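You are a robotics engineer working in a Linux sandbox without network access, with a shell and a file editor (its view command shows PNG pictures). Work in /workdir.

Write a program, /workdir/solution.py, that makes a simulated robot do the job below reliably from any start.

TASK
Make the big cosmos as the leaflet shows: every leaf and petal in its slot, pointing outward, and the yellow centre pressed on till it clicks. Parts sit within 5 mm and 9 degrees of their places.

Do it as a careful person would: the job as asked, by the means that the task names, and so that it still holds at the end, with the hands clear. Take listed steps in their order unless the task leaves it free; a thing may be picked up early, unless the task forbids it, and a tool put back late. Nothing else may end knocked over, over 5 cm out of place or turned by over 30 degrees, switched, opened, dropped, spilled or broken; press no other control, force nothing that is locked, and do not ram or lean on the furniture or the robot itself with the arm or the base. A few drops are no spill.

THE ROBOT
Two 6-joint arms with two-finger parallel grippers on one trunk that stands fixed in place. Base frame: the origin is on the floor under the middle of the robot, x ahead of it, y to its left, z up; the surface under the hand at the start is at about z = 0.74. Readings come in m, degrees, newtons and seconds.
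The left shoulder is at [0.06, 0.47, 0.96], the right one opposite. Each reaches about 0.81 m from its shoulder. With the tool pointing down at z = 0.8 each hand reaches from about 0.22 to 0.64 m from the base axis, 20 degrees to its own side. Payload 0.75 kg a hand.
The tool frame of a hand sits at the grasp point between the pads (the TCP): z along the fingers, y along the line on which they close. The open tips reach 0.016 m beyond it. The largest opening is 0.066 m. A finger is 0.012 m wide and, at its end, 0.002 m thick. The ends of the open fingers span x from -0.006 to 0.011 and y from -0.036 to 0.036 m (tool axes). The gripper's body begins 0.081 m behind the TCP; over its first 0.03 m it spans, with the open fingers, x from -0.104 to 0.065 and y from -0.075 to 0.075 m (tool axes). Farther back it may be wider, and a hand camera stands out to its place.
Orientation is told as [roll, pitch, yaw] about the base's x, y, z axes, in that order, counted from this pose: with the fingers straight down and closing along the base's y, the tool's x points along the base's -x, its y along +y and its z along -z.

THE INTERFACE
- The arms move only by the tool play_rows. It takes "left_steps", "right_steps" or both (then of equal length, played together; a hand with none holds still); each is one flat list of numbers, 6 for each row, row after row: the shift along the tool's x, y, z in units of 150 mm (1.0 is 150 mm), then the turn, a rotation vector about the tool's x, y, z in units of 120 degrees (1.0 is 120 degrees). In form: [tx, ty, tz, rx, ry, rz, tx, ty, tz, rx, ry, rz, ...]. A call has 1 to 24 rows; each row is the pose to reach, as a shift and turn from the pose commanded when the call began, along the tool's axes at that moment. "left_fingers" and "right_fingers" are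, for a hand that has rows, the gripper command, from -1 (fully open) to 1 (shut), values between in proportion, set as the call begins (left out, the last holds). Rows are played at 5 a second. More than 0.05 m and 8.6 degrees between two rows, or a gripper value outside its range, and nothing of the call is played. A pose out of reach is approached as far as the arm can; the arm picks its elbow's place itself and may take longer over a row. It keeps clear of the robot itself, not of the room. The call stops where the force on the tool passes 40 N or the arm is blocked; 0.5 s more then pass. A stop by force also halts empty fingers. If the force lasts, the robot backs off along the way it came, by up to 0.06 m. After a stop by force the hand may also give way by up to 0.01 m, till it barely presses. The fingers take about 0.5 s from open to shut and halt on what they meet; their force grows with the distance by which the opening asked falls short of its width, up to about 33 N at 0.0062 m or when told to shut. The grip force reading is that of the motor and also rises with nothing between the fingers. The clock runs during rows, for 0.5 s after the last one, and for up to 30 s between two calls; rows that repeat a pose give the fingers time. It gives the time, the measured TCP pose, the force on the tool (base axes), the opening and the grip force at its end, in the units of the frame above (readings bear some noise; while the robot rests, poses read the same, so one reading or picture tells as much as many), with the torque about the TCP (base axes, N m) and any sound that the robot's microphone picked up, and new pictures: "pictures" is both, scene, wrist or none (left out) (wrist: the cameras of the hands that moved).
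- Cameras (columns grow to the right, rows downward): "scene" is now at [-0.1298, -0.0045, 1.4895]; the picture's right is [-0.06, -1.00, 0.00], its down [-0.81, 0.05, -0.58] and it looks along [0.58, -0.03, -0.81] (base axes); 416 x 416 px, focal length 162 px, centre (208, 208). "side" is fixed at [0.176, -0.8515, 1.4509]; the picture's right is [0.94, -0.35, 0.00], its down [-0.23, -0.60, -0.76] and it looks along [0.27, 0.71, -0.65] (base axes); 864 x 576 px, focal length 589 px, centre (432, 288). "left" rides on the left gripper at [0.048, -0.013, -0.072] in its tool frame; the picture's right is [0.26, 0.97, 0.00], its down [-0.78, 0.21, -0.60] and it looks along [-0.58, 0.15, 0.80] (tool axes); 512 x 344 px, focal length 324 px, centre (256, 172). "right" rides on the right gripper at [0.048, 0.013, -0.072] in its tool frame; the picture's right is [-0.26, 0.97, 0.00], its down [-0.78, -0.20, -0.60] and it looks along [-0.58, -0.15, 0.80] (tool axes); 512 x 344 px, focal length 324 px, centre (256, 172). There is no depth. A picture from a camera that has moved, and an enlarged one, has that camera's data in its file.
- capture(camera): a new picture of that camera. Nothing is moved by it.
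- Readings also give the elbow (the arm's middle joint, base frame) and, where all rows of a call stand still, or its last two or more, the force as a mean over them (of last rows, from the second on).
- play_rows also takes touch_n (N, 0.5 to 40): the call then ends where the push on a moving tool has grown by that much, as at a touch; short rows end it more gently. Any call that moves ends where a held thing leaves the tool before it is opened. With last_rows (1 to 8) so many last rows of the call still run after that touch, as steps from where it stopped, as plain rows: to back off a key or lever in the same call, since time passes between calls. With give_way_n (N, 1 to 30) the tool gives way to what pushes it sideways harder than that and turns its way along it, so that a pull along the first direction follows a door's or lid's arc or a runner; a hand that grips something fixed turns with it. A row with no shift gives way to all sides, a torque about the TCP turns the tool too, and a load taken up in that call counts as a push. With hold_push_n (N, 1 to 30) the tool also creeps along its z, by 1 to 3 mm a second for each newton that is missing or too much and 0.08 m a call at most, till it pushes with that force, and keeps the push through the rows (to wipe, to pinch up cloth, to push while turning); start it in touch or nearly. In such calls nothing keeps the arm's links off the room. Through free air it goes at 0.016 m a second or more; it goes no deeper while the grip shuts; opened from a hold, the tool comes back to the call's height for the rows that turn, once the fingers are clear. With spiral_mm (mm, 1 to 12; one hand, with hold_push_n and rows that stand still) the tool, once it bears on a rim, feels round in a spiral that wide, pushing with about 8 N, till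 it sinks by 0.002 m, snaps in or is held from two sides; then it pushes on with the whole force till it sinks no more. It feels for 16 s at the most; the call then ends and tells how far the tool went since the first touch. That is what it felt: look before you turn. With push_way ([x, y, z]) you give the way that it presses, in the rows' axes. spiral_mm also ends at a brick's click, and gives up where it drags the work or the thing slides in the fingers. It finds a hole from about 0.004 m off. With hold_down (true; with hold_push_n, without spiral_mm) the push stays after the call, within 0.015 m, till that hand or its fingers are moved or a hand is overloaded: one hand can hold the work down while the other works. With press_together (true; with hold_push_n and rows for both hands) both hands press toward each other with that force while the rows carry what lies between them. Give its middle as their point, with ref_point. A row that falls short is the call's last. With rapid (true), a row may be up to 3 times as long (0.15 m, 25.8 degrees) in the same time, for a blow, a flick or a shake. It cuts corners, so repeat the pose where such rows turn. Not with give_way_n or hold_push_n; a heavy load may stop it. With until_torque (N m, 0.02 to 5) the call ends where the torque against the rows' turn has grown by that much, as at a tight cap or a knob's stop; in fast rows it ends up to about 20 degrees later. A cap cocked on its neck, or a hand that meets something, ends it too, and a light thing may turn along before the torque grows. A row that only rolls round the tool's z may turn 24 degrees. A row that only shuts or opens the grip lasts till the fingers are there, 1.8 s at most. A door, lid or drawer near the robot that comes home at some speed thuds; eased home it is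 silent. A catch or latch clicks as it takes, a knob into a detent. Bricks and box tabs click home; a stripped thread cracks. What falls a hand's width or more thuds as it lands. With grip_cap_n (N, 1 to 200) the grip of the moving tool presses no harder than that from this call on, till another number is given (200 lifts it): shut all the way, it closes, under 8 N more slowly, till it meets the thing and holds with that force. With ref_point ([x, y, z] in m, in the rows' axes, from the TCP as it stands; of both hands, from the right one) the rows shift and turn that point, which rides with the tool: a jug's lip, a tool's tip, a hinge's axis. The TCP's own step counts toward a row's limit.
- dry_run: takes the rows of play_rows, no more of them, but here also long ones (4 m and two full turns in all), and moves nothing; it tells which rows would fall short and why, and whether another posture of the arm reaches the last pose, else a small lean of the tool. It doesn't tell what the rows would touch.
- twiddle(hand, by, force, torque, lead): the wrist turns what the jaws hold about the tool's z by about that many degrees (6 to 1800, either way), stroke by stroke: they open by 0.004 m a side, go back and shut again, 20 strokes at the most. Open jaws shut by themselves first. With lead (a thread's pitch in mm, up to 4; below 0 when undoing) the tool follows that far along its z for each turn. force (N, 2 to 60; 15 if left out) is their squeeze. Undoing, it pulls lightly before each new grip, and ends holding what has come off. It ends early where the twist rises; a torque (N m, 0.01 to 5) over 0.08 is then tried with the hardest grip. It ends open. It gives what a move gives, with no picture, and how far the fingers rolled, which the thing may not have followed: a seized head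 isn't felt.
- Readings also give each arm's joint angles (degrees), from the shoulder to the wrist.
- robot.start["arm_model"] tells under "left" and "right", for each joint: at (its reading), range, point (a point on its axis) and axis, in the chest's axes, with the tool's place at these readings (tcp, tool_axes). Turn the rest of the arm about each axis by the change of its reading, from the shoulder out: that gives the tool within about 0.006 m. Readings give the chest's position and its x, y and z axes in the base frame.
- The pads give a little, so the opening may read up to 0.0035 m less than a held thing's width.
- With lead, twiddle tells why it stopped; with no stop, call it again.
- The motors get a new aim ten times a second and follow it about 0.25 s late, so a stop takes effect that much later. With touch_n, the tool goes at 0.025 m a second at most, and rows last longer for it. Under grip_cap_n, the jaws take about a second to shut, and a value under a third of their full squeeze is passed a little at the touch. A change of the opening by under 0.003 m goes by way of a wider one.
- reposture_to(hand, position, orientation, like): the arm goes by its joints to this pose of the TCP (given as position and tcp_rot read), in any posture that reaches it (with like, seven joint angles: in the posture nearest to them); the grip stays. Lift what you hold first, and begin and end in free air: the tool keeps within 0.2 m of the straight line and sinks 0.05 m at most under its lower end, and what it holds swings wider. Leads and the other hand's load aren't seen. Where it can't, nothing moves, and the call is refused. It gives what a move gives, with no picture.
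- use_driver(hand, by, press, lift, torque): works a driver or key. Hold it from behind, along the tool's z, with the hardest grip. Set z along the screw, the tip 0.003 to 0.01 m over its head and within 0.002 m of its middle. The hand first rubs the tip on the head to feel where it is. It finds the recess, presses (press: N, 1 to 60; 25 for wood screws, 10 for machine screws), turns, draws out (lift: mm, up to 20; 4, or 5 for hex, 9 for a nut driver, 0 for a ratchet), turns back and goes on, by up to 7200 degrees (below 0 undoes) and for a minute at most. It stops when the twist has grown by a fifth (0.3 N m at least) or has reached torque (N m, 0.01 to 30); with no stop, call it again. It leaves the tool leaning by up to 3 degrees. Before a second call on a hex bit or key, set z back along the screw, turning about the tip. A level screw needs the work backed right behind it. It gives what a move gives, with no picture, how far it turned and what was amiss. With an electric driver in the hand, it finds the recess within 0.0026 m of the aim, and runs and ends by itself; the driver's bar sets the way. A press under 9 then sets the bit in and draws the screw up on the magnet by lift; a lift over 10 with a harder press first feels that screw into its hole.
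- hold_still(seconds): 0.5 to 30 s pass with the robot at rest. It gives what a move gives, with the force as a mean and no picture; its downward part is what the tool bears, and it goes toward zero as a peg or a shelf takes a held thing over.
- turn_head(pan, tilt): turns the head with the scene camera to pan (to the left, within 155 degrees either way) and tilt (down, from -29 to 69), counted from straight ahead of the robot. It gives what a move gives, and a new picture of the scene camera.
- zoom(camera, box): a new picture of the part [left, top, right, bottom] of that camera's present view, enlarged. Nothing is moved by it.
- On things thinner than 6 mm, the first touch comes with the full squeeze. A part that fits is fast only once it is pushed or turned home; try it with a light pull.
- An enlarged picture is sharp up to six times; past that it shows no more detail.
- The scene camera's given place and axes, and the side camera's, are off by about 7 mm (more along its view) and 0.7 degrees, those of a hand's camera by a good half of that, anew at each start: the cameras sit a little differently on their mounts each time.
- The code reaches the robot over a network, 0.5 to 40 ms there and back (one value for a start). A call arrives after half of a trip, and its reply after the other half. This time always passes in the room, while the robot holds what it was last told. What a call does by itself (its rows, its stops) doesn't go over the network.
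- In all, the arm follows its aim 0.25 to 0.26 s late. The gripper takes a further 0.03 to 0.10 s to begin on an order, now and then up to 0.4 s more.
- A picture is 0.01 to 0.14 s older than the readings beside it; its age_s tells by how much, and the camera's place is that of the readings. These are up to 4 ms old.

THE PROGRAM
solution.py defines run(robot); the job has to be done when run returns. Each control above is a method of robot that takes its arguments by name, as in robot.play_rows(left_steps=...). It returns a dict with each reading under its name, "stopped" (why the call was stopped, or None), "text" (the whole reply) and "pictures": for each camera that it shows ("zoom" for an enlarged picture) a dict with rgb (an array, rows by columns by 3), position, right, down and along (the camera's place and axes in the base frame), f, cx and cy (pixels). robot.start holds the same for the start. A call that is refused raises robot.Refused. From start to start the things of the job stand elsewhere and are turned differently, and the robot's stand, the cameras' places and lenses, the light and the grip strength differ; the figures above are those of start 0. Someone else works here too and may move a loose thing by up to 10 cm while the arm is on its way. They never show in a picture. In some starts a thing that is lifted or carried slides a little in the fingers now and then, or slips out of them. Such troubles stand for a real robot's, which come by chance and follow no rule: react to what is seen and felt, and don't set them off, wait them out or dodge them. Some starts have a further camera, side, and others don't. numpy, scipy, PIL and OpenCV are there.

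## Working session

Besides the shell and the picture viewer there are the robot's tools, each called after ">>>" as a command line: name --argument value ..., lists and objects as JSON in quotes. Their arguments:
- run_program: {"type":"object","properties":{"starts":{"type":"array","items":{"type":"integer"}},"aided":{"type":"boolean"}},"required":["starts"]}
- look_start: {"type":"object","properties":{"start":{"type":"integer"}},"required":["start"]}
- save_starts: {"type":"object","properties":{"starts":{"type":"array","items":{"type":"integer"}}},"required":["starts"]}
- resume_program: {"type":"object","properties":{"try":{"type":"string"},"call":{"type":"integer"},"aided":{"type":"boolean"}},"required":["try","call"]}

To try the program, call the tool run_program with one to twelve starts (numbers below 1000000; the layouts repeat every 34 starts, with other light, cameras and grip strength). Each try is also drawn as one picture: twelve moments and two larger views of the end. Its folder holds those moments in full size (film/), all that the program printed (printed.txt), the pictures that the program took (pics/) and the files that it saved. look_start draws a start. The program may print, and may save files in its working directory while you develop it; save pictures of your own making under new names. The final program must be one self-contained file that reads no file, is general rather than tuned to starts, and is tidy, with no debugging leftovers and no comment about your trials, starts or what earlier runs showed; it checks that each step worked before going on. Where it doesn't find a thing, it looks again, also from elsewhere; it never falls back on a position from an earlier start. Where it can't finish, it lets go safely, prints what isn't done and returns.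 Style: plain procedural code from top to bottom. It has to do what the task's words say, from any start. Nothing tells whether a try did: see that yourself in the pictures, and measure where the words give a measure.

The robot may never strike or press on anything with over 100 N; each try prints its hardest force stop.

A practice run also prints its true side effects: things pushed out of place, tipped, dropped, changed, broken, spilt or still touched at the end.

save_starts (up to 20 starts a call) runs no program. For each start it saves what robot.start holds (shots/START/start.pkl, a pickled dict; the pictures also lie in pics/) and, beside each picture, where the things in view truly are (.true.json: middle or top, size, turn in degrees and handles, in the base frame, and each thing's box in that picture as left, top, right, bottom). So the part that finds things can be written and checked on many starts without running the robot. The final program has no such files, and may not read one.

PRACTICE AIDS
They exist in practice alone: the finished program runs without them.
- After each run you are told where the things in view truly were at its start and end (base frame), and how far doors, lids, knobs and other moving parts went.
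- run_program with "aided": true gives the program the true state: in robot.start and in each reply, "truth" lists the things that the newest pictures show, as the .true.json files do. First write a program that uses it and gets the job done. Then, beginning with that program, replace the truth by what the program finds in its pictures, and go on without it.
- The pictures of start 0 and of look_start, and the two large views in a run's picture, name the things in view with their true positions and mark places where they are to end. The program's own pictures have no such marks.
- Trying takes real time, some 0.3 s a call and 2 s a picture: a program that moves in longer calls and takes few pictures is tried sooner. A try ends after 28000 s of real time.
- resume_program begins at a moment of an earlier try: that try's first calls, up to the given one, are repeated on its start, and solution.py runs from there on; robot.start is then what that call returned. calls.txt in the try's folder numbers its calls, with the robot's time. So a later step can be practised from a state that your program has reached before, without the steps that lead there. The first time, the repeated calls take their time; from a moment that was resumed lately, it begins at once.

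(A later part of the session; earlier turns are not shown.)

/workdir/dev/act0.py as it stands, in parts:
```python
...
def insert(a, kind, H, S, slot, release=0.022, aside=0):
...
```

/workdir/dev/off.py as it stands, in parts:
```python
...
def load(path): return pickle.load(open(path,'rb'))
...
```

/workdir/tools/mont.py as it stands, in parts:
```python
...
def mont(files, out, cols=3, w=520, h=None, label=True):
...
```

```bash
cd /workdir; cat dev/trace.py dev/lim.py dev/dbg.py; cat tools/mont.py; ls runs/040_start2053/pics | grep png | tail -30 | tr '\n' ' '; echo; ls runs/040_start2055/pics | grep png | wc -l
```

```text
# ---- development tracing (not part of the final program)
import traceback
_T0 = time.time(); _OUT = open("dev.txt", "w"); _JOB = []; _LAST = []
def say(*a, end="\n"): print(*a, file=_OUT, end=end, flush=True)
def _simt(): return max(a.reply["time_s"] for a in _JOB[0].arms) if _JOB else 0
def snap(tag, view, sets):
    LOG.append(dict(tag=tag, jpg=cv2.imencode(".jpg", np.clip(view.rgb[..., ::-1], 0, 255).astype("u1"), [1, 88])[1],
                    px=[project(view, P).astype("f2") for P in sets], T=view.T, f=view.f, centre=view.centre, tool=view.tool,
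                    raw=getattr(view, "name", None), clear=np.packbits(view.clear > .5)))
    LOG[-1]["clear"] = None
    return f"#{len(LOG) - 1}"
def _wrap(name, after=None, before=None):
    f = globals()[name]
    def g(*a, **k):
        c = before(*a, **k) if before else None
        r = f(*a, **k)
        if after: after(r, c, *a, **k)
        return r
    globals()[name] = g
_MET = {}; _FITS = []
_wrap("look", lambda r, c, *a: _LAST.append(r) or _LAST.__delitem__(slice(0, -2)))
_wrap("fit_part", lambda r, c, *a, **k: _MET.update(part=r[1], P=r[0], kind=a[1]) or _FITS.append(r) or _FITS.__delitem__(slice(0, -4)))
_SFITS = []
_wrap("fit_stand", lambda r, c, *a, **k: _SFITS.append(r) or _MET.update(stand=max(f[1] for f in _SFITS), S=max(_SFITS, key=lambda f: f[1])[0]))
_wrap("track_stand", lambda r, c, *a, **k: _MET.update(track=r[1]))
_wrap("find_parts", lambda r, c, *a, **k: _MET.update(found=[round(s, 2) for _, s in r]))
def _head(text):
    say(f"\n[{time.time() - _T0:.0f}s/{_simt():.0f}] {text}", end=" ")
def _stock(r, c, job, view):
    _JOB[:] = [job]
    _head("SURVEY " + snap("survey", view, [carry(job.stand, stand_edges(job.filled, (inv(job.stand) @ view.T)[:3, 3])[0])] + [outline(view, p.kind, p.pose) for p in job.parts]))
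    say("stand", (job.stand[:2, 3] / MM).round(), round(heading(job.stand) / DEG), " ".join(f"{p.kind[:2]}{p.score:.2f}" for p in job.parts), end="")
    for k in RIMS:
        if job.lost[k].any(): say(" !! LOST", k, job.lost[k], end="")
    LOG[-1]["job"] = pickle.dumps({k: v for k, v in vars(job).items() if k not in ("robot", "arms", "failed", "fixed", "backdrop")})
_wrap("take_stock", _stock)
def _g(G): return f"{np.degrees(np.arctan2(-G[0, 2], -G[2, 2])):.0f}{'f' if G[1, 1] < 0 else ''}{(G @ shift(*PAD))[:3, 3] / MM}"
_wrap("take", before=lambda job, p: _head(f"TAKE {p.arm.name} {p.part.kind} {(p.part.pose[:2, 3] / MM).round()} up{(p.part.pose[2, :3] * 100).astype(int)} grip{p.grip} {_g(GRIPS[p.part.kind].poses[p.grip])} askew{norm(gap(p.pose, GRIPS[p.part.kind].poses[p.grip])[3:]) / DEG:.0f} cost{p.cost:.2f} w{norm(wrist_of(p.arm, p.part.pose @ p.pose)):.3f}"))
_wrap("see_part", lambda r, c, arm, view, part: say("see", snap("see", _LAST[-1], [outline(_LAST[-1], part.kind, r)]), _MET["found"], show(gap(nudged(part.pose, arm.offset) @ HEAD, r @ HEAD)).round(), end=" "))
_wrap("follow_part", lambda r, c, arm, first, kind, T, *a: say("fol", snap("follow", _LAST[-1], [outline(_LAST[-1], kind, r)]), round(_MET["part"], 2), show(gap(T @ HEAD, r @ HEAD)).round(), end=" "))
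_close = close_in
def close_in(arm, T):
    try: _close(arm, T)
    finally: say("at", show(gap(reading(arm) @ shift(*PAD), T @ shift(*PAD)))[:3], end=" ")
_wrap("grip", lambda r, c, arm, o: o == 0 and say(f"shut{r / MM:.1f}", end=" "))
_wrap("see_held", lambda r, c, arm, views, loosely=False, with_tab=True: say("held", snap("held", views[0], [outline(views[0], arm.kind, views[0].tool @ arm.held)]), round(r, 2), _g(inv(arm.held)) if loosely else "", "d", show(gap(c, arm.held))[[0, 1, 2, 4]], LOG[-1].update(prior=c, held=arm.held, kind=arm.kind, opening=opening_of(arm), tint=arm.tint) or "", end=" "), lambda arm, *a, **k: arm.held)
def _stand(r, c, job, arm, views, loosely=False):
    for v in views: n = snap("stand", v, [carry(_MET["S"], stand_edges(job.filled, (inv(_MET["S"]) @ v.T)[:3, 3])[0])] + ([outline(v, arm.kind, v.tool @ arm.held)] if arm.kind else []))
    say("stand", n, round(r, 2), show(gap(c, arm.stand))[[0, 1, 2, 5]], f"tw{arm.twist[3:] / DEG}" if loosely else "", end=" ")
_wrap("see_stand", _stand, lambda job, arm, *a, **k: _SFITS.clear() or stand_for(job, arm))
_wrap("choose_spot", lambda r, c, job, arm: say(f"risk{r[2]:.1f}", end=" "))
_wrap("unflip", before=lambda arm: say("UNFLIP", arm.reply[arm.name + "_joint angles"], end=" "))
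_wrap("set_down", lambda r, c, job, arm: say((job.parts[-1].pose[:3, 3] / MM).round(), round(heading(job.parts[-1].pose) / DEG), end=""), lambda job, arm: _head("SET DOWN"))
_wrap("slide_stand", before=lambda job: _head(f"SLIDE to {(job.goal[:2, 3] / MM).round()} {heading(job.goal) / DEG:.0f}"))
_wrap("insert", before=lambda job, arm, i, spin: _head(f"INSERT {arm.kind} {i} w{norm(wrist_of(arm, job.stand @ SEATS[arm.kind][i] @ spin @ inv(arm.held))):.3f}"))
def _push(arm, slot, n): _MET["slot"] = slot; say("\n    PUSH from", tab_at(arm, slot) / MM, _truth(arm, slot), end=" ")
def _truth(arm, slot, kind=None):
    if "truth" not in arm.reply: return ""
    tr = arm.robot.capture(camera="scene")["truth"]; S = [true_pose(t) for t in tr if t["name"] == "flower stand"]
    P = [inv(S[0] @ slot) @ true_pose(t) for t in tr if S and KIND.get(t["name"]) == (kind or arm.kind)]
    return "T" + str(show(gap(np.eye(4), min(P, key=lambda T: norm(T[:3, 3]))))) if P else ""
_wrap("push_in", lambda r, c, arm, slot, n: say("=>", r, tab_at(arm, slot) / MM, _truth(arm, slot), end=" "), _push)
_wrap("sink_onto", lambda r, c, arm, *a: say("sunk", tab_at(arm, _MET["slot"]) / MM, f"{(arm.reply['time_s'] - c) / .7 - 1.3:.0f}x", end=" "), lambda arm, *a: arm.reply["time_s"])
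_wrap("stands_proud", lambda r, c, job, arm, kind, i: say("SEAT", snap("seat", _LAST[-1], [outline(_LAST[-1], kind, _FITS[0][0])] + [outline(_LAST[-1], kind, max(_FITS, key=lambda t: t[1])[0])]), [round(f[1], 2) for f in _FITS], f"proud {r / MM:.1f}", _truth(arm, SEATS[kind][i], kind), end=""))
_wrap("press_on", lambda r, c, job, arm, slot: say("PRESS =>", r, tab_at(arm, slot) / MM, end=" "), lambda job, arm, slot: _MET.update(slot=slot))
_wrap("search", before=lambda job, kind: _head("SEARCH " + kind))
_wrap("glance", lambda r, c, job, kind, p: say("\n   glance", (p / MM).round(), snap("glance", _LAST[-1], [outline(_LAST[-1], kind, nudged(q.pose, job.arms[int(p[1] < 0)].offset)) for q in r]), [round(float(q.score), 2) for q in r], end=""))
def _played(r, c, arm, aims, *a, **k):
    t = [l for l in arm.reply["text"].split("\n") if not l.startswith(("time_s", "left_", "right_", "chest", "head")) and "allow a turn" not in l and "stops so far" not in l and "is played at" not in l]
    qa, qr = joints_for(arm, aims[-1]), joints_for(arm, told(arm))
    if t or abs(qa - qr - SAG).max() > 3 * DEG: say("\n      [[", t, "aim", qa / DEG, "lag", (qa - qr) / DEG, "sag", arm.sag / DEG, "]]", end=" ")
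_wrap("play", _played)
def _trouble(self, *a):
    Exception.__init__(self, *a)
    say("\n  !!", *a, _MET.get("found"), {k: round(v, 2) for k, v in _MET.items() if k in ("part", "stand", "track")}, snap("trouble", _LAST[-1], []) if _LAST else "", end="")
Trouble.__init__ = _trouble
_run = run
_step = step
LIMIT = dict(steps=999, secs=4000)
RESUME = {}
class _Counted:
    n = 0
    def __init__(self, robot): self.r = robot
    def __getattr__(self, name):
        f = getattr(self.r, name)
        if name in ("start", "Refused"): return f
        def g(**k):
            _Counted.n += 1
            return f(**k)
        return g
_STATES = {}
def _dump(job):
    import copy
    j = copy.copy(job); j.robot = None; j.fixed = None; j.backdrop = np.nan; j.arms = [copy.copy(a) for a in job.arms]
    j.cells = job.cells.astype("u1")
    j.failed = [Record(**{**vars(p), "arm": j.arms[int(p.arm.side < 0)]}) for p in job.failed]
    for a in j.arms: a.robot = None; a.reply = {k: v for k, v in a.reply.items() if k not in ("pictures", "arm_model")}
    import zlib
    _STATES[_Counted.n] = zlib.compress(pickle.dumps(j))
def step(job):
    LIMIT["steps"] -= 1
    if LIMIT["steps"] < 0 or time.time() - _T0 > LIMIT["secs"] or phase_of(job) == LIMIT.get("phase"): raise SystemError("limit")
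    _dump(job); say(f"  @{_Counted.n}", end="")
    _step(job)
def run(robot):
    robot = _Counted(robot)
    try:
        if RESUME:
            import zlib, base64
            key = min(RESUME, key=lambda k: abs(k[0] - robot.start["time_s"]) + 100 * norm(np.array(k[1]) - robot.start["left_position"]))
            _Counted.n = key[2]
            job = pickle.loads(zlib.decompress(base64.b64decode(RESUME[key]))); job.robot = robot; job.cells = job.cells.astype(int); job.fixed = heights_of(job.cells); job.backdrop = np.nan; job.hints = []; job.lost = {}
            for a in job.arms: a.robot = robot
            _JOB[:] = [job]; _head(f"RESUMED {key[2]}")
            work(job)
        else: _run(robot)
    except SystemError: pass
    except BaseException: say(traceback.format_exc()); raise
    finally: _head("END"); save(); pickle.dump(_STATES, open("states.pkl", "wb"))
LIMIT.update(secs=5500)


import pickle, time
np.set_printoptions(precision=1, suppress=True, linewidth=170)
LOG = []
KIND = {"large petal": "large", "small petal": "small", "crepe leaf": "leaf"}
def show(step): return np.r_[step[:3] / MM, step[3:] / DEG].round(1)
def true_pose(t):
    if t["name"] == "flower stand": return shift(t["centre"][0], t["centre"][1], TABLE + STAND_H) @ turn("z", t["yaw"] * DEG)
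    return shift(*t["centre"]) @ turn("z", t["yaw"] * DEG) @ turn("y", t["tilt"] * DEG) @ shift(-(t["size"][0] / 2 - HALF_X), 0, -t["size"][2] / 2)
def save(name="log.pkl"): pickle.dump(LOG, open(name, "wb"))
def paint(view, sets, k=1.5):
    im = cv2.resize(np.clip(view.rgb[..., ::-1], 0, 255).astype("u1"), None, fx=k, fy=k, interpolation=cv2.INTER_CUBIC)
    for P, c in zip(sets, [(255, 0, 0), (0, 255, 255), (0, 0, 255), (0, 255, 0), (255, 255, 0)] * 19):
        for u in np.clip(project(view, P) * k, -9999, 9999): cv2.circle(im, (int(u[0]), int(u[1])), 1, c, -1)
    return im
def outline(view, kind, T): return carry(T, part_edges(kind, (inv(T) @ view.T)[:3, 3])[0])
import sys, cv2, numpy as np
def mont(files, out, cols=3, w=520, h=None, label=True):
    ims=[]
    for f in files:
        im=cv2.imread(f) if isinstance(f,str) else f
        s=w/im.shape[1]
        if h: s=min(s,h/im.shape[0])
        im=cv2.resize(im,None,fx=s,fy=s,interpolation=cv2.INTER_AREA if s<1 else cv2.INTER_CUBIC)
        if label and isinstance(f,str): cv2.putText(im,f[-28:],(3,12),0,0.4,(0,255,255),1)
        ims.append(im)
    H=max(i.shape[0] for i in ims)
    rows=(len(ims)+cols-1)//cols
    M=np.zeros((rows*H,cols*w,3),np.uint8)
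    for k,im in enumerate(ims):
        r,c=divmod(k,cols); M[r*H:r*H+im.shape[0],c*w:c*w+im.shape[1]]=im
    cv2.imwrite(out,M)
if __name__=='__main__':
    out,cols,w=sys.argv[1],int(sys.argv[2]),int(sys.argv[3])
    mont(sys.argv[4:],out,cols,w)
174_zoom.png 175_zoom.png 176_zoom.png 177_zoom.png 178_zoom.png 179_zoom.png 180_zoom.png 183_right.png 186_zoom.png 187_zoom.png 188_zoom.png 189_zoom.png 190_zoom.png 191_zoom.png 192_zoom.png 193_zoom.png 196_right.png 199_zoom.png 200_zoom.png 201_zoom.png 202_zoom.png 203_zoom.png 204_zoom.png 205_zoom.png 206_zoom.png 209_right.png 212_zoom.png 213_zoom.png 214_zoom.png 215_zoom.png 
807
```

```bash
cd /workdir; P=runs/040_start2053/pics; Q=runs/040_start2055/pics; python - <<'E'
import sys,glob,os; sys.path.insert(0,'tools')
from mont import mont
P='runs/040_start2053/pics/';Q='runs/040_start2055/pics/'
k=lambda f:int(os.path.basename(f).split('_')[0])
z=sorted(glob.glob(Q+'*_zoom.png'),key=k); r=sorted(glob.glob(Q+'*_right.png'),key=k)
print([k(f) for f in r[-120:]])
mont([P+'214_zoom.png',P+'209_right.png',P+'196_right.png',z[-2]]+r[-8:],'tmp/a.png',4,400)
E
cat src/c_vision.py | sed -n 1,260p
```

```text
[1445, 1447, 1449, 1451, 1454, 1457, 1460, 1463, 1465, 1474, 1517, 1519, 1521, 1523, 1526, 1528, 1536, 1538, 1570, 1572, 1591, 1604, 1606, 1609, 1611, 1613, 1622, 1624, 1627, 1630, 1634, 1637, 1639, 1641, 1666, 1668, 1689, 1693, 1695, 1710, 1712, 1714, 1716, 1718, 1720, 1723, 1726, 1728, 1730, 1740, 1770, 1772, 1802, 1805, 1807, 1809, 1811, 1814, 1816, 1818, 1820, 1822, 1824, 1833, 1872, 1874, 1876, 1878, 1886, 1888, 1890, 1892, 1894, 1902, 1941, 1943, 1946, 1949, 1957, 1959, 1961, 1963, 1971, 1973, 2008, 2010, 2012, 2014, 2016, 2025, 2028, 2030, 2033, 2036, 2038, 2040, 2050, 2085, 2087, 2089, 2092, 2100, 2102, 2104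, 2106, 2108, 2119, 2157, 2159, 2162, 2164, 2166, 2169, 2171, 2173, 2175, 2177, 2179, 2204, 2206]


# ---------------------------------------------------------------- pictures

def soft(x):
    return 0.5 + 0.5 * np.tanh(x)


def tint_of(rgb):
    """A camera's colour cast, from a picture that shows mostly the grey table."""
    pixels = np.log(rgb[::3, ::3].reshape(-1, 3) + 6.0)
    pixels, tint = pixels[pixels.mean(1) > 4.1], np.zeros(3)
    for spread in (0.35, 0.15, 0.08):
        tint = np.median(pixels[np.ptp(pixels - tint, axis=1) < spread], axis=0)
    return tint - tint.mean()


def make_view(picture, tint):
    """A picture with its camera's pose, and its colours as logarithms relative to the grey table."""
    u, _, v = np.linalg.svd(np.c_[picture["right"], picture["down"], picture["along"]])
    T = shift(*picture["position"])
    T[:3, :3] = u @ v
    rgb = cv2.GaussianBlur(picture["rgb"].astype("f4"), (0, 0), 0.7)
    log = (np.log(rgb + 6) - tint).astype("f4")
    light = log.mean(2)
    table = np.median(np.r_[light[(np.ptp(log, axis=2) < 0.08) & (light > 4.1)], np.full(300, 5.0)])
    return Record(T=T, f=picture["f"], centre=np.array([picture["cx"], picture["cy"]]), rgb=rgb,
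                  red=log[..., 0] - log[..., 1], blue=log[..., 2] - log[..., 1], light=light - np.float32(table),
                  clear=np.ones_like(light), colours={}, masked={}, tool=None)


def project(view, points):
    q = (points - view.T[:3, 3]) @ view.T[:3, :3]
    return q[..., :2] / np.maximum(q[..., 2:], 0.01) * view.f + view.centre


def cast(view, pixels, z):
    """Where the rays of these pixels meet the height z."""
    rays = np.c_[(pixels - view.centre) / view.f, np.ones(len(pixels))] @ view.T[:3, :3].T
    return view.T[:3, 3] + rays * ((z - view.T[2, 3]) / np.minimum(rays[:, 2], -0.05))[:, None]


def sample(image, pixels, outside=0.0):
    flat = (pixels.reshape(-1, 2) - 0.5).astype("f4")
    count = len(flat)
    flat = np.vstack([flat, np.zeros((-count % 1024 + 1024, 2), "f4")]).reshape(-1, 1024, 2)
    out = cv2.remap(image, flat, None, cv2.INTER_LINEAR, borderMode=cv2.BORDER_CONSTANT, borderValue=(outside,) * 3)
    return out.reshape(-1, *image.shape[2:])[:count].reshape(pixels.shape[:-1] + image.shape[2:])


def blot(view, image, pieces, margin):
    """A copy of the image with these convex pieces blacked out, and a margin (pixels) round them."""
    image = image.copy()
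    for piece in pieces:
        hull = cv2.convexHull(np.clip(project(view, piece), -9000, 9000).astype("i4"))
        cv2.fillConvexPoly(image, hull, 0)
        cv2.polylines(image, [hull], True, 0, 2 * margin + 1)
    return image


def hide(view, pieces, margin=1):
    """The view with all that these pieces cover marked as telling nothing."""
    return Record(**{**vars(view), "clear": blot(view, view.clear, pieces, margin), "masked": {}})


def in_sight(view, points):
    return sample(view.clear, project(view, points)) > 0.7


def wide_blur(image):
    small = cv2.resize(image.astype("f4"), None, fx=1 / 8, fy=1 / 8, interpolation=cv2.INTER_AREA)
    return cv2.resize(cv2.GaussianBlur(small, (0, 0), 4), image.shape[::-1])


def colour(view, name):
    """How well each pixel fits a material, from 0 to 1."""
    if name not in view.colours:
        red, blue, light = view.red, view.blue, view.light
        if name == "large":
            fit = soft((red - 0.19) / 0.04) * soft((blue - 0.1 * red + 0.07) / 0.05) * soft((light + 1.5) / 0.2)
        elif name == "leaf":
            fit = soft((-red - 0.14) / 0.05) * soft((-blue - 0.2) / 0.08)
        elif name == "disc":
            fit = soft((0.13 - abs(red + 0.2)) / 0.03) * soft((-blue - 0.25) / 0.06) * soft((light + 0.85) / 0.1)
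        elif name == "stem":
            fit = colour(view, "leaf") * soft((-light - 0.75) / 0.15)
        elif name == "wood":
            fit = soft((red - 0.12) / 0.04) * soft((-blue - 0.2) / 0.05) * soft((blue + 1.0) / 0.1)
        elif name == "centre":
            fit = soft((red - 0.14) / 0.05) * soft((0.55 - red) / 0.05) * soft((-blue - 0.95) / 0.15)
        elif name == "pale":
            fit = soft((0.11 - abs(red)) / 0.03) * soft((-blue - 0.17) / 0.05) * soft((blue + 0.75) / 0.1)
        elif name == "grey":
            fit = soft((0.1 - abs(red)) / 0.03) * soft((0.11 - abs(blue)) / 0.03) * soft((light + 1.0) / 0.1)
        elif name == "cream":
            fit = soft((red - blue - 0.1) / 0.02) * soft((0.26 - red + blue) / 0.02) * soft((light + 0.8) / 0.1)
        elif name == "edge":
            grey = np.log(view.rgb + 8)
            fit = soft(((cv2.dilate(grey, np.ones((5, 5))) - cv2.erode(grey, np.ones((5, 5)))).max(2) - 0.14) / 0.05)
        elif name == "light":
            fit = np.clip(light, -1.5, 0)
        else:
            ground = np.zeros_like(light)
            for _ in range(2):
                table = colour(view, "grey") * (light < ground + 0.2)
                ground = wide_blur(table * light) / (wide_blur(table) + 0.02)
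            fit = soft((light - ground - 0.17) / 0.06) * soft((0.12 - abs(red)) / 0.03) * soft((blue + 0.6) / 0.1)
        view.colours[name] = fit.astype("f4")
    return view.colours[name]


def share(view, name, poses, points):
    """For each pose, the share of these points that shows a material. Hidden points count for little."""
    if name not in view.masked:
        view.masked[name] = np.dstack([colour(view, name) * view.clear, view.clear])
    if len(poses) > 4000 or not len(poses):
        return in_batches(lambda some: share(view, name, some, points), poses, 4000)
    lens = np.c_[view.f * np.eye(3, 2), np.r_[view.centre - 0.5, 1]] @ inv(view.T)[:3]
    x, y, z = np.moveaxis(lens @ poses, 1, 0).astype("f4") @ np.c_[points, np.ones(len(points))].T.astype("f4")
    z = np.maximum(z, 0.01)
    fit, seen = cv2.reduce(cv2.remap(view.masked[name], x / z, y / z, cv2.INTER_LINEAR), 1, cv2.REDUCE_AVG)[:, 0].T
    return fit / (0.25 + 0.75 * seen)


# ---------------------------------------------------------------- fitting a shape to a picture

def spread_of(mm, degrees):
    return np.r_[np.broadcast_to(mm, 3) * MM, np.broadcast_to(degrees, 3) * DEG]


def polish(score, T, spread, rounds=7, count=160):
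    """Climb score(poses) from the pose T by ever smaller random steps."""
    for k in range(rounds):
        steps = RANDOM.normal(size=(count, 6)) * spread * 0.72 ** k
        steps[0] = 0
        poses = nudged(T, steps)
        scores = score(poses)
        T = poses[scores.argmax()]
    return T, float(scores.max())


def find_edges(view, points, tangents, reach):
    """For each point, the strongest edge across its tangent within reach (pixels)."""
    def change(values):
        step = values[:, 8:] - values[:, :-8]
        return np.nan_to_num(norm(step - 0.7 * step.mean(-1, keepdims=True)))

    at = project(view, points)
    along = project(view, points + 1e-4 * tangents) - at
    normal = along[:, ::-1] * [1, -1] / (norm(along)[:, None] + 1e-12)
    steps = np.arange(-4 * np.ceil(reach) - 12, 4 * np.ceil(reach) + 13) / 4
    across = at[:, None] + normal[:, None] * steps[:, None]
    profile = sample(view.rgb, across, np.nan)
    strength, steps, rows = change(np.log(profile + 8)), steps[4:-4], np.arange(len(at))
    peak = (strength[:, 5:-5] >= strength[:, 6:-4]) & (strength[:, 5:-5] >= strength[:, 4:-6])
    peak &= sample(view.clear, across[:, 9:-9]) > 0.7
    best = (peak * np.sqrt(strength[:, 5:-5]) * np.exp(-0.5 * (steps[5:-5] / reach) ** 2)).argmax(1) + 5
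    near = best[:, None] + np.arange(-5, 6)
    slope = change(profile)[rows[:, None], near]
    weight = np.maximum(slope - 0.75 * slope.max(1, keepdims=True), 0) + 1e-9
    offset = (weight * steps[near]).sum(1) / weight.sum(1)
    found = peak[rows, best - 5] & (strength[rows, best] > 0.035) & np.isfinite(profile).all((1, 2))
    return at + normal * offset[:, None], normal, found


def fit_edges(views, edges, T, spread, reaches):
    """Move the pose T till its edges(eye) lie on edges of the pictures.

    spread tells how far it may move along and about its own axes, reaches how far (mm) each round looks.
    Gives the pose and the share of the edge points in sight that were met.
    """
    prior, met = T, 0.0
    for reach in reaches:
        matches = []
        for view in views:
            points, tangents = edges((inv(T) @ view.T)[:3, 3])
            seen = in_sight(view, carry(T, points))
            if seen.any():
                points, tangents = points[seen], tangents[seen] @ T[:3, :3].T
                pixels = np.clip(reach * MM * view.f / np.median(norm(carry(T, points) - view.T[:3, 3])), 1.5, 60)
                matches.append((view, points, *find_edges(view, carry(T, points), tangents, pixels), pixels / 3))
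        if not matches:
            return T, 0.0
        for _ in range(3):
            tries = T @ nudged(np.eye(4), np.vstack([np.zeros(6), 1e-5 * np.eye(6)]))
            miss = np.hstack([((project(view, carry(tries, points)) - target) * normal).sum(-1) / noise + 1e3 * ~found
                              for view, points, target, normal, found, noise in matches])
            slope = (miss[1:] - miss[0]) / 1e-5
            weight = (miss[0] < 500) / (1 + miss[0] ** 2) ** 1.5
            pull = np.diag(1 / spread ** 2)
            step = np.linalg.solve((slope * weight) @ slope.T + pull,
                                   pull @ gap(np.eye(4), inv(T) @ prior) - (slope * weight) @ miss[0])
            T = T @ nudged(np.eye(4), step)
        met = float((abs(miss[0]) < 1.5).sum() / max(miss.shape[1], 25))
    return T, met


# ---------------------------------------------------------------- finding the parts

STALK = {"large": "large", "small": "pale", "leaf": "stem"}
ON_COLLAR, ON_TAB = box((0,), (-3, 3), (19, 23, 27)), box((0,), (-3, 3), (4, 8, 12))
BESIDE_STALK = box((0,), (-10, 10), (8, 16, 24)), box((-8, 8), (0,), (8, 15, 22))


def part_score(view, kind, poses):
    """How well the picture fits a part at each of these poses (about 1 at best).

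    A blade that is seen edge-on or in the shade shows little colour; then the stalk and the outline count.
    """
    def at(name, points):
        return share(view, name, poses, points)

    blade = at(kind, INSIDE[kind]) - 0.8 * at(kind, AROUND[kind])
    if kind == "centre":
        return blade - at("small", rings((22, 10), count=24))
    collar, tab = at(STALK[kind], ON_COLLAR), at("wood", ON_TAB)
    stalk = collar - np.minimum(*(at(STALK[kind], points) for points in BESIDE_STALK))
    outline = at("edge", OUTLINES[kind][0][1::3])
    return np.maximum(0.75 * blade + 0.25 * stalk + 0.1 * tab, stalk * tab * (0.2 + 0.55 * outline + 0.2 * blade))


def candidates(view, kind, showing, anchor, pitch, near, within, fits):
    """Resting poses of a part that have its point anchor where the picture is showing something, and that fit."""
    pixels = np.argwhere((showing * view.clear)[::2, ::2] > 0.6)[:, ::-1] * 2 + 0.5
    spins, found = turn("z", np.arange(0, 360, 360 if kind == "centre" else 15) * DEG), []
    for rest in resting_poses(kind):
        x, y, z = carry(rest, anchor[None])[0]
        places = np.unique(np.round(cast(view, pixels, z)[:, :2] / pitch), axis=0) * pitch
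        keep = (places[:, 0] > 0.2) & (places[:, 0] < 0.8) & (abs(places[:, 1]) < 0.72)
        places = places[keep if near is None else norm(places - near[:2]) < within]
        poses = (shift(places[:, :1], places[:, 1:]) @ spins @ shift(-x, -y) @ rest).reshape(-1, 4, 4)
        poses = poses[fits(poses)]
        found.append(poses[part_score(view, kind, poses) > 0.25])
    return np.concatenate(found)


def on_ground(kind, poses, level=TABLE):
    """The poses raised or lowered till the part touches that level."""
    return shift(0, 0, level - carry(poses, BODY[kind])[..., 2].min(-1)) @ poses


def resting_poses(kind):
    """How a part rests: upright in a rack, lying on the table or a rack, or as it may after a fall."""
    if kind == "centre":
        return shift(0, 0, TABLE + np.array([0, RACK_H]))
    tilts = np.array([4 * DEG, *(LYING[kind] + np.array([0, -13, 12, 0]) * DEG)])
    poses = shift(0, 0, TABLE + np.array([6, 2, 2, 21, 22]) * MM) @ turn("y", tilts)
    keel, side, back = np.array(FALLEN[kind]) * DEG
    fallen = turn("x", [keel, -keel, side, -side, 0]) @ turn("y", [*tilts[[1, 1]], -np.pi / 2, -np.pi / 2, back])
    return np.concatenate([poses, on_ground(kind, fallen)])


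def find_parts(view, kind, most, near=None, within=np.inf):
    """The poses that fit a part of this kind best, with their scores. What one explains is wiped for the next."""
    def score(T):
        return part_score(view, kind, T @ inv(middle)) - 0.03 * (T[:, 2, 2] < 0.3) - 0.03 * abs(T[:, 2, 1])

    own = {name: colour(view, name) for name in (kind, STALK.get(kind, kind))}
    view = Record(**{**vars(view), "colours": {**view.colours, **own}, "masked": {}})
    middle, found = shift(*MIDDLE[kind]), []
```

View /workdir/tmp/a.png

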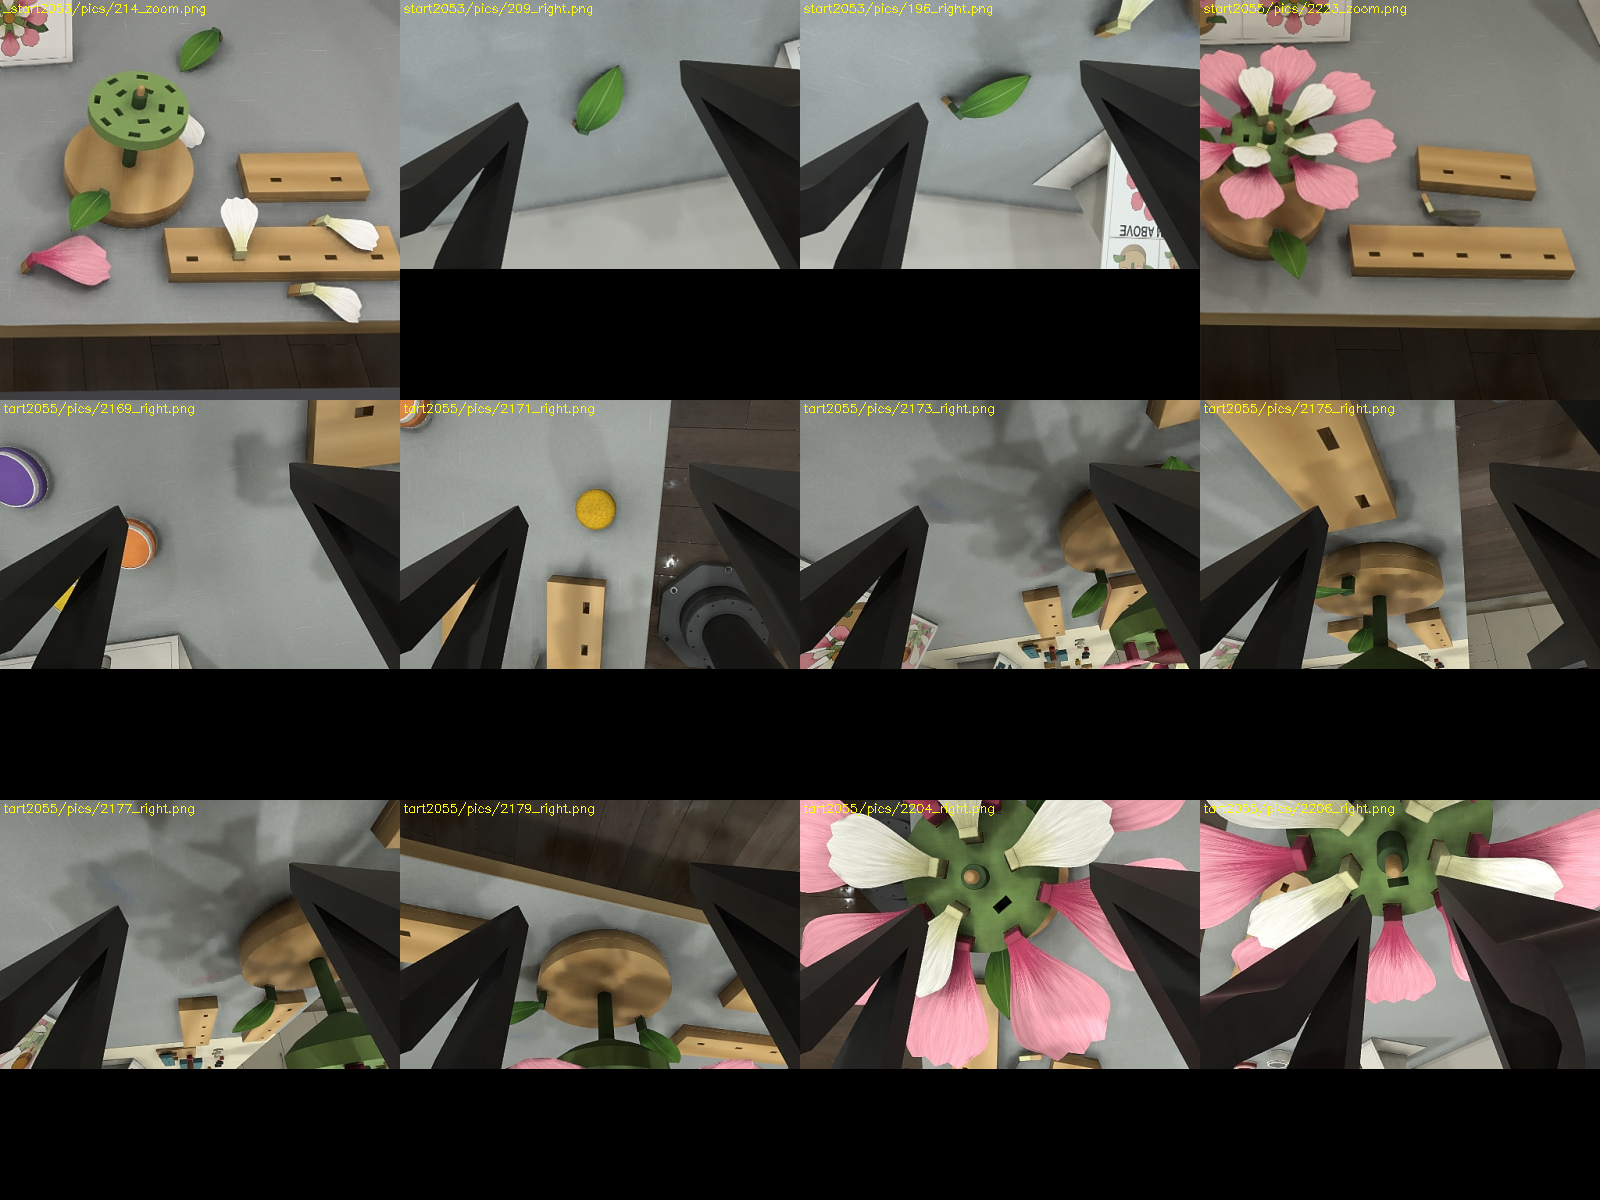

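```bash
cd /workdir; sed -n 260,320p src/c_vision.py; cat runs/040_start2053/pics/209_right.json | head -c 700; echo; cat dev/t_survey.py | head -30; grep -n "def wrist_of" -A8 src/a_geom.py; grep -n "def joint_room" -A10 src/a_geom.py; sed -n 1,4p runs/040_start2053/calls.txt | cut -c1-200; nproc
```

```text
    middle, found = shift(*MIDDLE[kind]), []
    poses = candidates(view, kind, own[kind], MIDDLE[kind], 0.008, near, within,
                       lambda T: share(view, kind, T, INSIDE[kind][::3]) > 0.3)
    if kind != "centre":
        by_wood = own[STALK[kind]] * cv2.dilate(colour(view, "wood"), np.ones((7, 7)))
        more = candidates(view, kind, by_wood, (TAB + 2 * MM) * UP, 0.004, near, within + 0.04,
                          lambda T: share(view, STALK[kind], T, ON_COLLAR) * share(view, "wood", T, ON_TAB) > 0.5)
        poses = np.concatenate([poses, more])
    poses = poses @ middle
    scores, places = score(poses), cast(view, project(view, poses[:, :3, 3]), TABLE + RACK_H)
    while len(found) < most and scores.max(initial=0) > 0.3:
        distance = norm(places - places[scores.argmax()])
        starts, left, rough, fine = poses[distance < 0.025], scores[distance < 0.025], [], []
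        while len(rough) < 12 and left.max() > max(0.25, scores.max() - 0.3):
            first = starts[left.argmax()]
            rough.append(polish(score, first, spread_of((3, 3, 1), 0 if kind == "centre" else (3, 3, 7))))
            left[norm((starts - first)[:, :3, :2].reshape(-1, 6)) < 0.4] = -1
        for T, fit in sorted(rough, key=lambda t: -t[1])[:6]:
            T, met = fit_part([view], kind, T @ inv(middle), spread_of(2, 3), (2.5, 1.5, 0.8))
            fine.append((T, 0.7 * fit + 0.3 * met))
        found.append(max(fine, key=lambda t: t[1]))
        view.colours |= {name: blot(view, colour(view, name), pieces_at(kind, found[-1][0]), 2) for name in own}
        view.masked = {}
        around = (distance < 0.09) & (scores > 0.25)
        scores[around] = np.minimum(scores[around], score(poses[around]))
        scores[distance < 0.01] = -1
    return sorted(found, key=lambda t: -t[1])


def reversed_in_depth(kind, T, eye):
    """The pose in which a part looks much as it does at T, but with near and far exchanged."""
    middle = middle_of(kind, T)
    ray = (middle - eye) / norm(middle - eye)
    return (np.eye(4) - 2 * np.outer(np.r_[ray, 0], np.r_[ray, -ray @ middle])) @ T @ np.diag([1, -1, 1, 1])


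def fit_any_way_up(view, kind, T):
    """The pose T, or one that looks alike but fits plainly better: a part that has fallen may lean on anything."""
    def rated(pose, met):
        height = carry(pose, BODY[kind])[:, 2].min() - TABLE
        return pose, met + 0.5 * part_score(view, kind, pose[None])[0] - 5 * max(abs(height - 0.012) - 0.022, 0)

    if kind == "centre":
        return T
    eye, pivot = view.T[:3, 3], shift(*MIDDLE[kind])
    T, met = fit_part([view], kind, T, spread_of(1, 2), (1.5, 0.8, 0.8))
    fits = [rated(T, met + 0.06)]
    for start in (T, reversed_in_depth(kind, T, eye)) * 5 * (met < 0.85):
        step = np.r_[(middle_of(kind, T) - eye) * RANDOM.normal(0, 0.07), RANDOM.normal(0, 7 * DEG, 3)]
        start = polish(lambda poses: part_score(view, kind, poses @ inv(pivot)), nudged(start @ pivot, step),
                       spread_of(3, 5), 6, 120)[0]
        fits.append(rated(*fit_part([view], kind, start @ inv(pivot), spread_of(8, 8), (3, 2.5, 1.5, 1.2, 0.8, 0.8))))
    return max(fits, key=lambda fit: fit[1])[0]


def fit_part(views, kind, T, spread, reaches=(3, 2, 1.2, 0.8, 0.6), with_tab=True):
    def edges(eye):
        points, tangents = part_edges(kind, eye + pivot[:3, 3], with_tab)
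        return points - pivot[:3, 3], tangents

    pivot = np.eye(4) if kind == "centre" else HEAD
{"position": [0.5256, -0.2245, 0.9181], "right": [0.2193, 0.9746, 0.0447], "down": [0.5141, -0.1544, 0.8437], "along": [0.8293, -0.1621, -0.5349], "f": 323.8, "cx": 256.0, "cy": 172.0, "age_s": 0.019}
exec(open('/workdir/dev/off.py').read())
ims=[];jobs={}
for s in MOS:
    v=mosaic(s); job=fake_job(); t0=time.time(); take_stock(job,v); dt=time.time()-t0; jobs[s]=vars(job)
    T=truth(s); S=true_pose(T[0]); out=f"{s} {dt:.0f}s dS {show(gap(S,job.stand))[[0,1,5]]}"
    bad=[];ds=[]
    for t in T[1:]:
        k=KIND[t['name']]; P=true_pose(t); c=[p for p in job.parts if p.kind==k]
        p=min(c,key=lambda p:norm(place_of(p)[:2]-t['centre'][:2]),default=None)
        if p is None or norm(place_of(p)[:2]-t['centre'][:2])>.06: bad.append(f"MISS {k} {P[:2,3]/MM}"); continue
        g=gap(P,p.pose); ds.append(norm(g[3:])/DEG)
        if norm(g[3:])>16*DEG or p.score<.55: bad.append(f"{k} t{t['tilt']} s{p.score:.2f} {show(g).round()[3:]}")
    print(out,'med',np.median(ds).round(1),[round(p.score,2) for p in job.parts if p.kind=='centre'],bad)
    ims.append((paint(v,[outline(v,p.kind,p.pose) for p in job.parts],1)[:,130:-130],map_image(job)))
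pickle.dump(jobs,open('/workdir/tmp/jobs.pkl','wb'))
mont([m for a,m in ims],'/workdir/tmp/a.png',3,500); mont([a for a,m in ims],'/workdir/tmp/b.png',2,1000)
101:def wrist_of(arm, T):
102-    return T[..., :3, 3] - WRIST * T[..., :3, 2] - arm.shoulder
103-
104-
105-def arm_frame(wrist):
106-    """The first three joint angles for a wrist place, and the forearm's axes."""
107-    elbow = np.arccos(np.clip((norm(wrist) ** 2 - UPPER ** 2 - FORE ** 2) / (2 * UPPER * FORE), -1, 1))
108-    waist = np.arctan2(wrist[..., 1], wrist[..., 0])
109-    lift = (np.arctan2(norm(wrist[..., :2]), wrist[..., 2]) - BEND
134:def joint_room(arm, T):
135-    """How far the joints stay from their limits."""
136-    q = joints_for(arm, T)
137-    return np.minimum(q - JOINT_LOW, JOINT_HIGH - q).min(-1)
1 5.1 s play_rows
2 8.8 s play_rows
3 9.8 s turn_head
4 9.9 s zoom
2
```

```bash
cd /workdir; python - <<'E'
import sys,glob,os,json; sys.path.insert(0,'tools')
from mont import mont
import cv2
Q='runs/040_start2055/pics/'
k=lambda f:int(os.path.basename(f).split('_')[0])
z=[f for f in sorted(glob.glob(Q+'*_zoom.png'),key=k) if json.load(open(f[:-4]+'.json'))['position'][2]>1.4]
z=z[2::4]
print([k(f) for f in z])
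ims=[]
for f in z[:20]:
    im=cv2.imread(f); cv2.putText(im,str(k(f)),(3,25),0,.9,(0,0,255),2); ims.append(im)
mont(ims,'tmp/a.png',5,300)
E
```

```text
[7, 92, 100, 122, 231, 275, 354, 374, 600, 659, 748, 802, 846, 868, 910, 1011, 1066, 1093, 1097, 1154, 1158, 1221, 1225, 1295, 1316, 1324, 1328, 1357, 1365, 1369, 1430, 1438, 1442, 1501, 1509, 1513, 1567, 1587, 1597, 1601, 1663, 1686, 1702, 1706, 1767, 1787, 1795, 1799, 1856, 1864, 1868, 1926, 1934, 1938, 1993, 2001, 2005, 2070, 2078, 2082, 2141, 2149, 2153, 2201, 2223]
```

View /workdir/tmp/a.png

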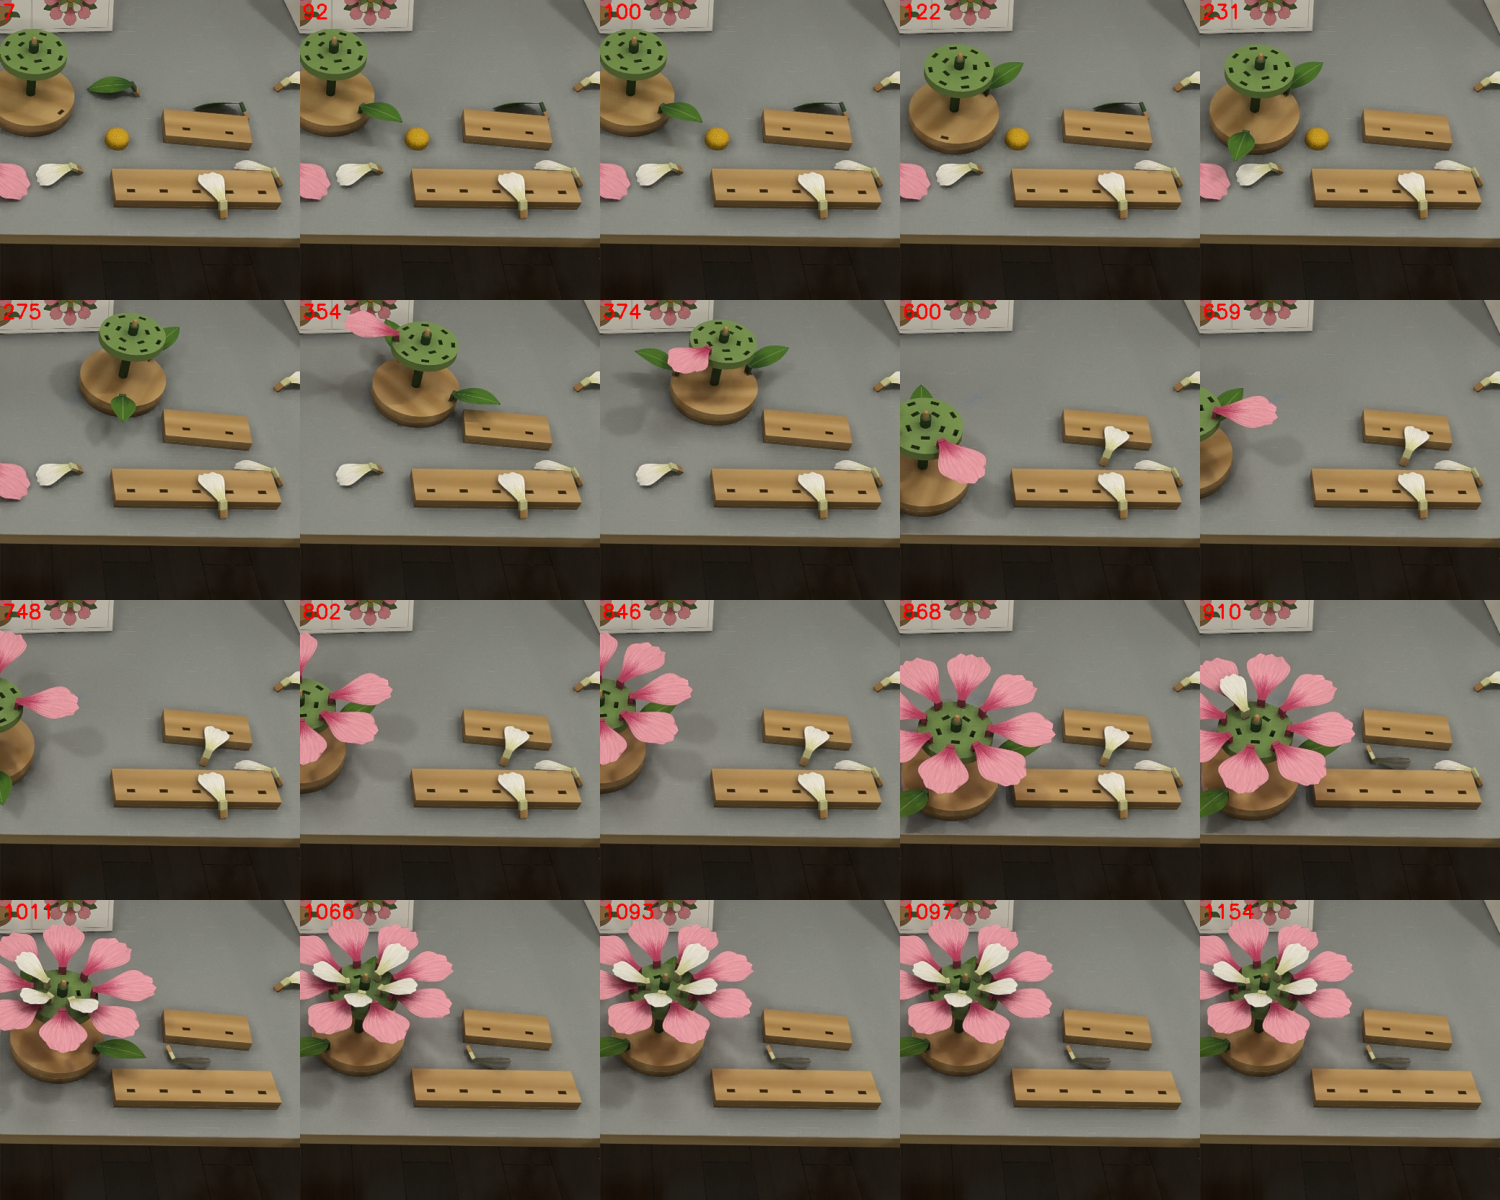

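```bash
cd /workdir; cat dev/off.py; python - <<'E'
import sys,glob,os,json; sys.path.insert(0,'tools')
from mont import mont
import cv2, numpy as np
Q='runs/040_start2055/pics/'
k=lambda f:int(os.path.basename(f).split('_')[0])
r=[f for f in sorted(glob.glob(Q+'*_right.png'),key=k) if k(f)>868]
ims=[];ks=[]
for f in r:
    j=json.load(open(f[:-4]+'.json')); d=np.array([.493,-.29,.756])-j['position']; z=d@j['along']
    u,v=d@j['right']/z*j['f']+256,d@j['down']/z*j['f']+172
    if 130<u<400 and 0<v<330 and 0<z<.33:
        im=cv2.imread(f); cv2.putText(im,str(k(f)),(3,25),0,.9,(0,0,255),2); ims.append(im); ks.append(k(f))
print(ks)
mont(ims[:25],'tmp/a.png',5,320)
E
```

```text
import glob,sys,json
sys.path.insert(0,'/workdir/tools')
from mont import mont
for f in sorted(glob.glob('/workdir/src/*.py'))+['/workdir/dev/dbg.py']: exec(compile(open(f).read(),f,'exec'))
def load(path): return pickle.load(open(path,'rb'))
MOS=(0,1,2,5,6,7,9,11,13,15,16,18)
def mosaic(s):
    p=load(f'/workdir/runs/013_start{s}/log.pkl')[0]['picture']
    class R:
        k=0
        def zoom(self,**kw): self.k+=1; return {'pictures':{'zoom':{**p,'rgb':p['rgb'][:,416*self.k-416:416*self.k]}}}
    return scene_view(Record(robot=R(),boxes=[0]*4))
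def truth(s):
    t=json.load(open(f'/workdir/shots/{s}/pics/000_scene.true.json')); return t['things'] if isinstance(t,dict) else t
def fake_job():
    arms=[Record(name=n,side=s,shoulder=np.array([.06,.47*s,.96]),kind=None,offset=np.zeros(3)) for n,s in (('left',1),('right',-1))]
    return Record(arms=arms,filled={k:np.zeros(len(v),bool) for k,v in SLOTS.items()},stand=None,parts=[],hints=[],lost={},failed=[],backdrop=np.nan,cells=None,tumbled=False,goal=None)
def map_image(job,k=2):
    H=piled(job.fixed,[carry(job.stand,BASE)]+stand_pieces(job.stand,job.filled)+[q for p in job.parts for q in pieces_at(p.kind,p.pose)])
    im=cv2.applyColorMap(np.clip(((H-TABLE)/.16)**.6*255,0,255).astype('u1'),cv2.COLORMAP_TURBO); im[job.cells==VOID]=0
    return cv2.resize(im[::-1,::-1],None,fx=k,fy=k,interpolation=cv2.INTER_NEAREST)[25*k:-25*k,50*k:-50*k].copy()
def log_of(run): return pickle.load(open(sorted(glob.glob(f'/workdir/runs/{run}*/log.pkl'))[0],'rb'))
def rebuilt(L,i,opening=None):
    e=L[i]; rgb=cv2.imdecode(e['jpg'],1)[...,::-1]
    tint=e.get('tint') if e['tool'] is not None else tint_of(rgb[:,624:1248])
    if tint is None:
        mount=inv(e['tool'])@e['T']; same=[h['tint'] for h in L if 'tint' in h and h['tool'] is not None and norm((inv(h['tool'])@h['T']-mount)[:3,3])<1e-4]
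        tint=same[0] if same else tint_of(rgb)
    T=e['T']; v=make_view(dict(rgb=rgb,right=T[:3,0],down=T[:3,1],along=T[:3,2],position=T[:3,3],f=e['f'],cx=e['centre'][0],cy=e['centre'][1]),tint)
    v.rgb=rgb.astype('f4'); v.tool=e['tool']
    if v.tool is None: return v
    o=opening or e.get('opening',.066)
    return hide(v,[carry(v.tool,(FINGER+[0,o/2,0])*[1,s,1]) for s in (1,-1)],int(v.f/130))
def pose_from(e,kind,k=0):
    rim=RIMS[kind]; P=segments([(a,b,3) for half in (rim,rim*[1,-1,1]) for a,b in zip(half,half[1:])])[0]
    u=e['px'][k].astype('f8')[-len(P):]; K=np.array([[e['f'],0,e['centre'][0]],[0,e['f'],e['centre'][1]],[0,0,1.]])
    ok,r,t=cv2.solvePnP(P,u,K,None,flags=cv2.SOLVEPNP_SQPNP); r,t=cv2.solvePnPRefineLM(P,u,K,None,r,t)
    T=np.eye(4); T[:3,:3]=cv2.Rodrigues(r)[0]; T[:3,3]=t[:,0]; return e['T']@T
def job_at(run,i):
    job=Record(**pickle.loads(log_of(run)[i]['job'])); job.arms=fake_job().arms; job.failed=[]; job.fixed=heights_of(job.cells); return job
[871, 873, 881, 903, 905, 913, 915, 917, 923, 962, 974, 986, 991, 1048, 1070, 1073, 1076, 1078, 1081, 1083, 1085, 1087, 1100, 1102, 1105, 1170, 1172, 1174, 1194, 1238, 1243, 1260, 1331, 1336, 1372, 1377, 1445, 1454, 1517, 1519, 1604, 1606, 1609, 1634, 1689, 1693, 1695, 1710, 1712, 1723, 1802, 1805, 1809, 1811, 1814, 1872, 1874, 1876, 1878, 1941, 1943, 1946, 1949, 2008, 2025, 2028, 2085, 2087, 2089, 2092, 2157, 2159, 2162, 2164, 2166]
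```

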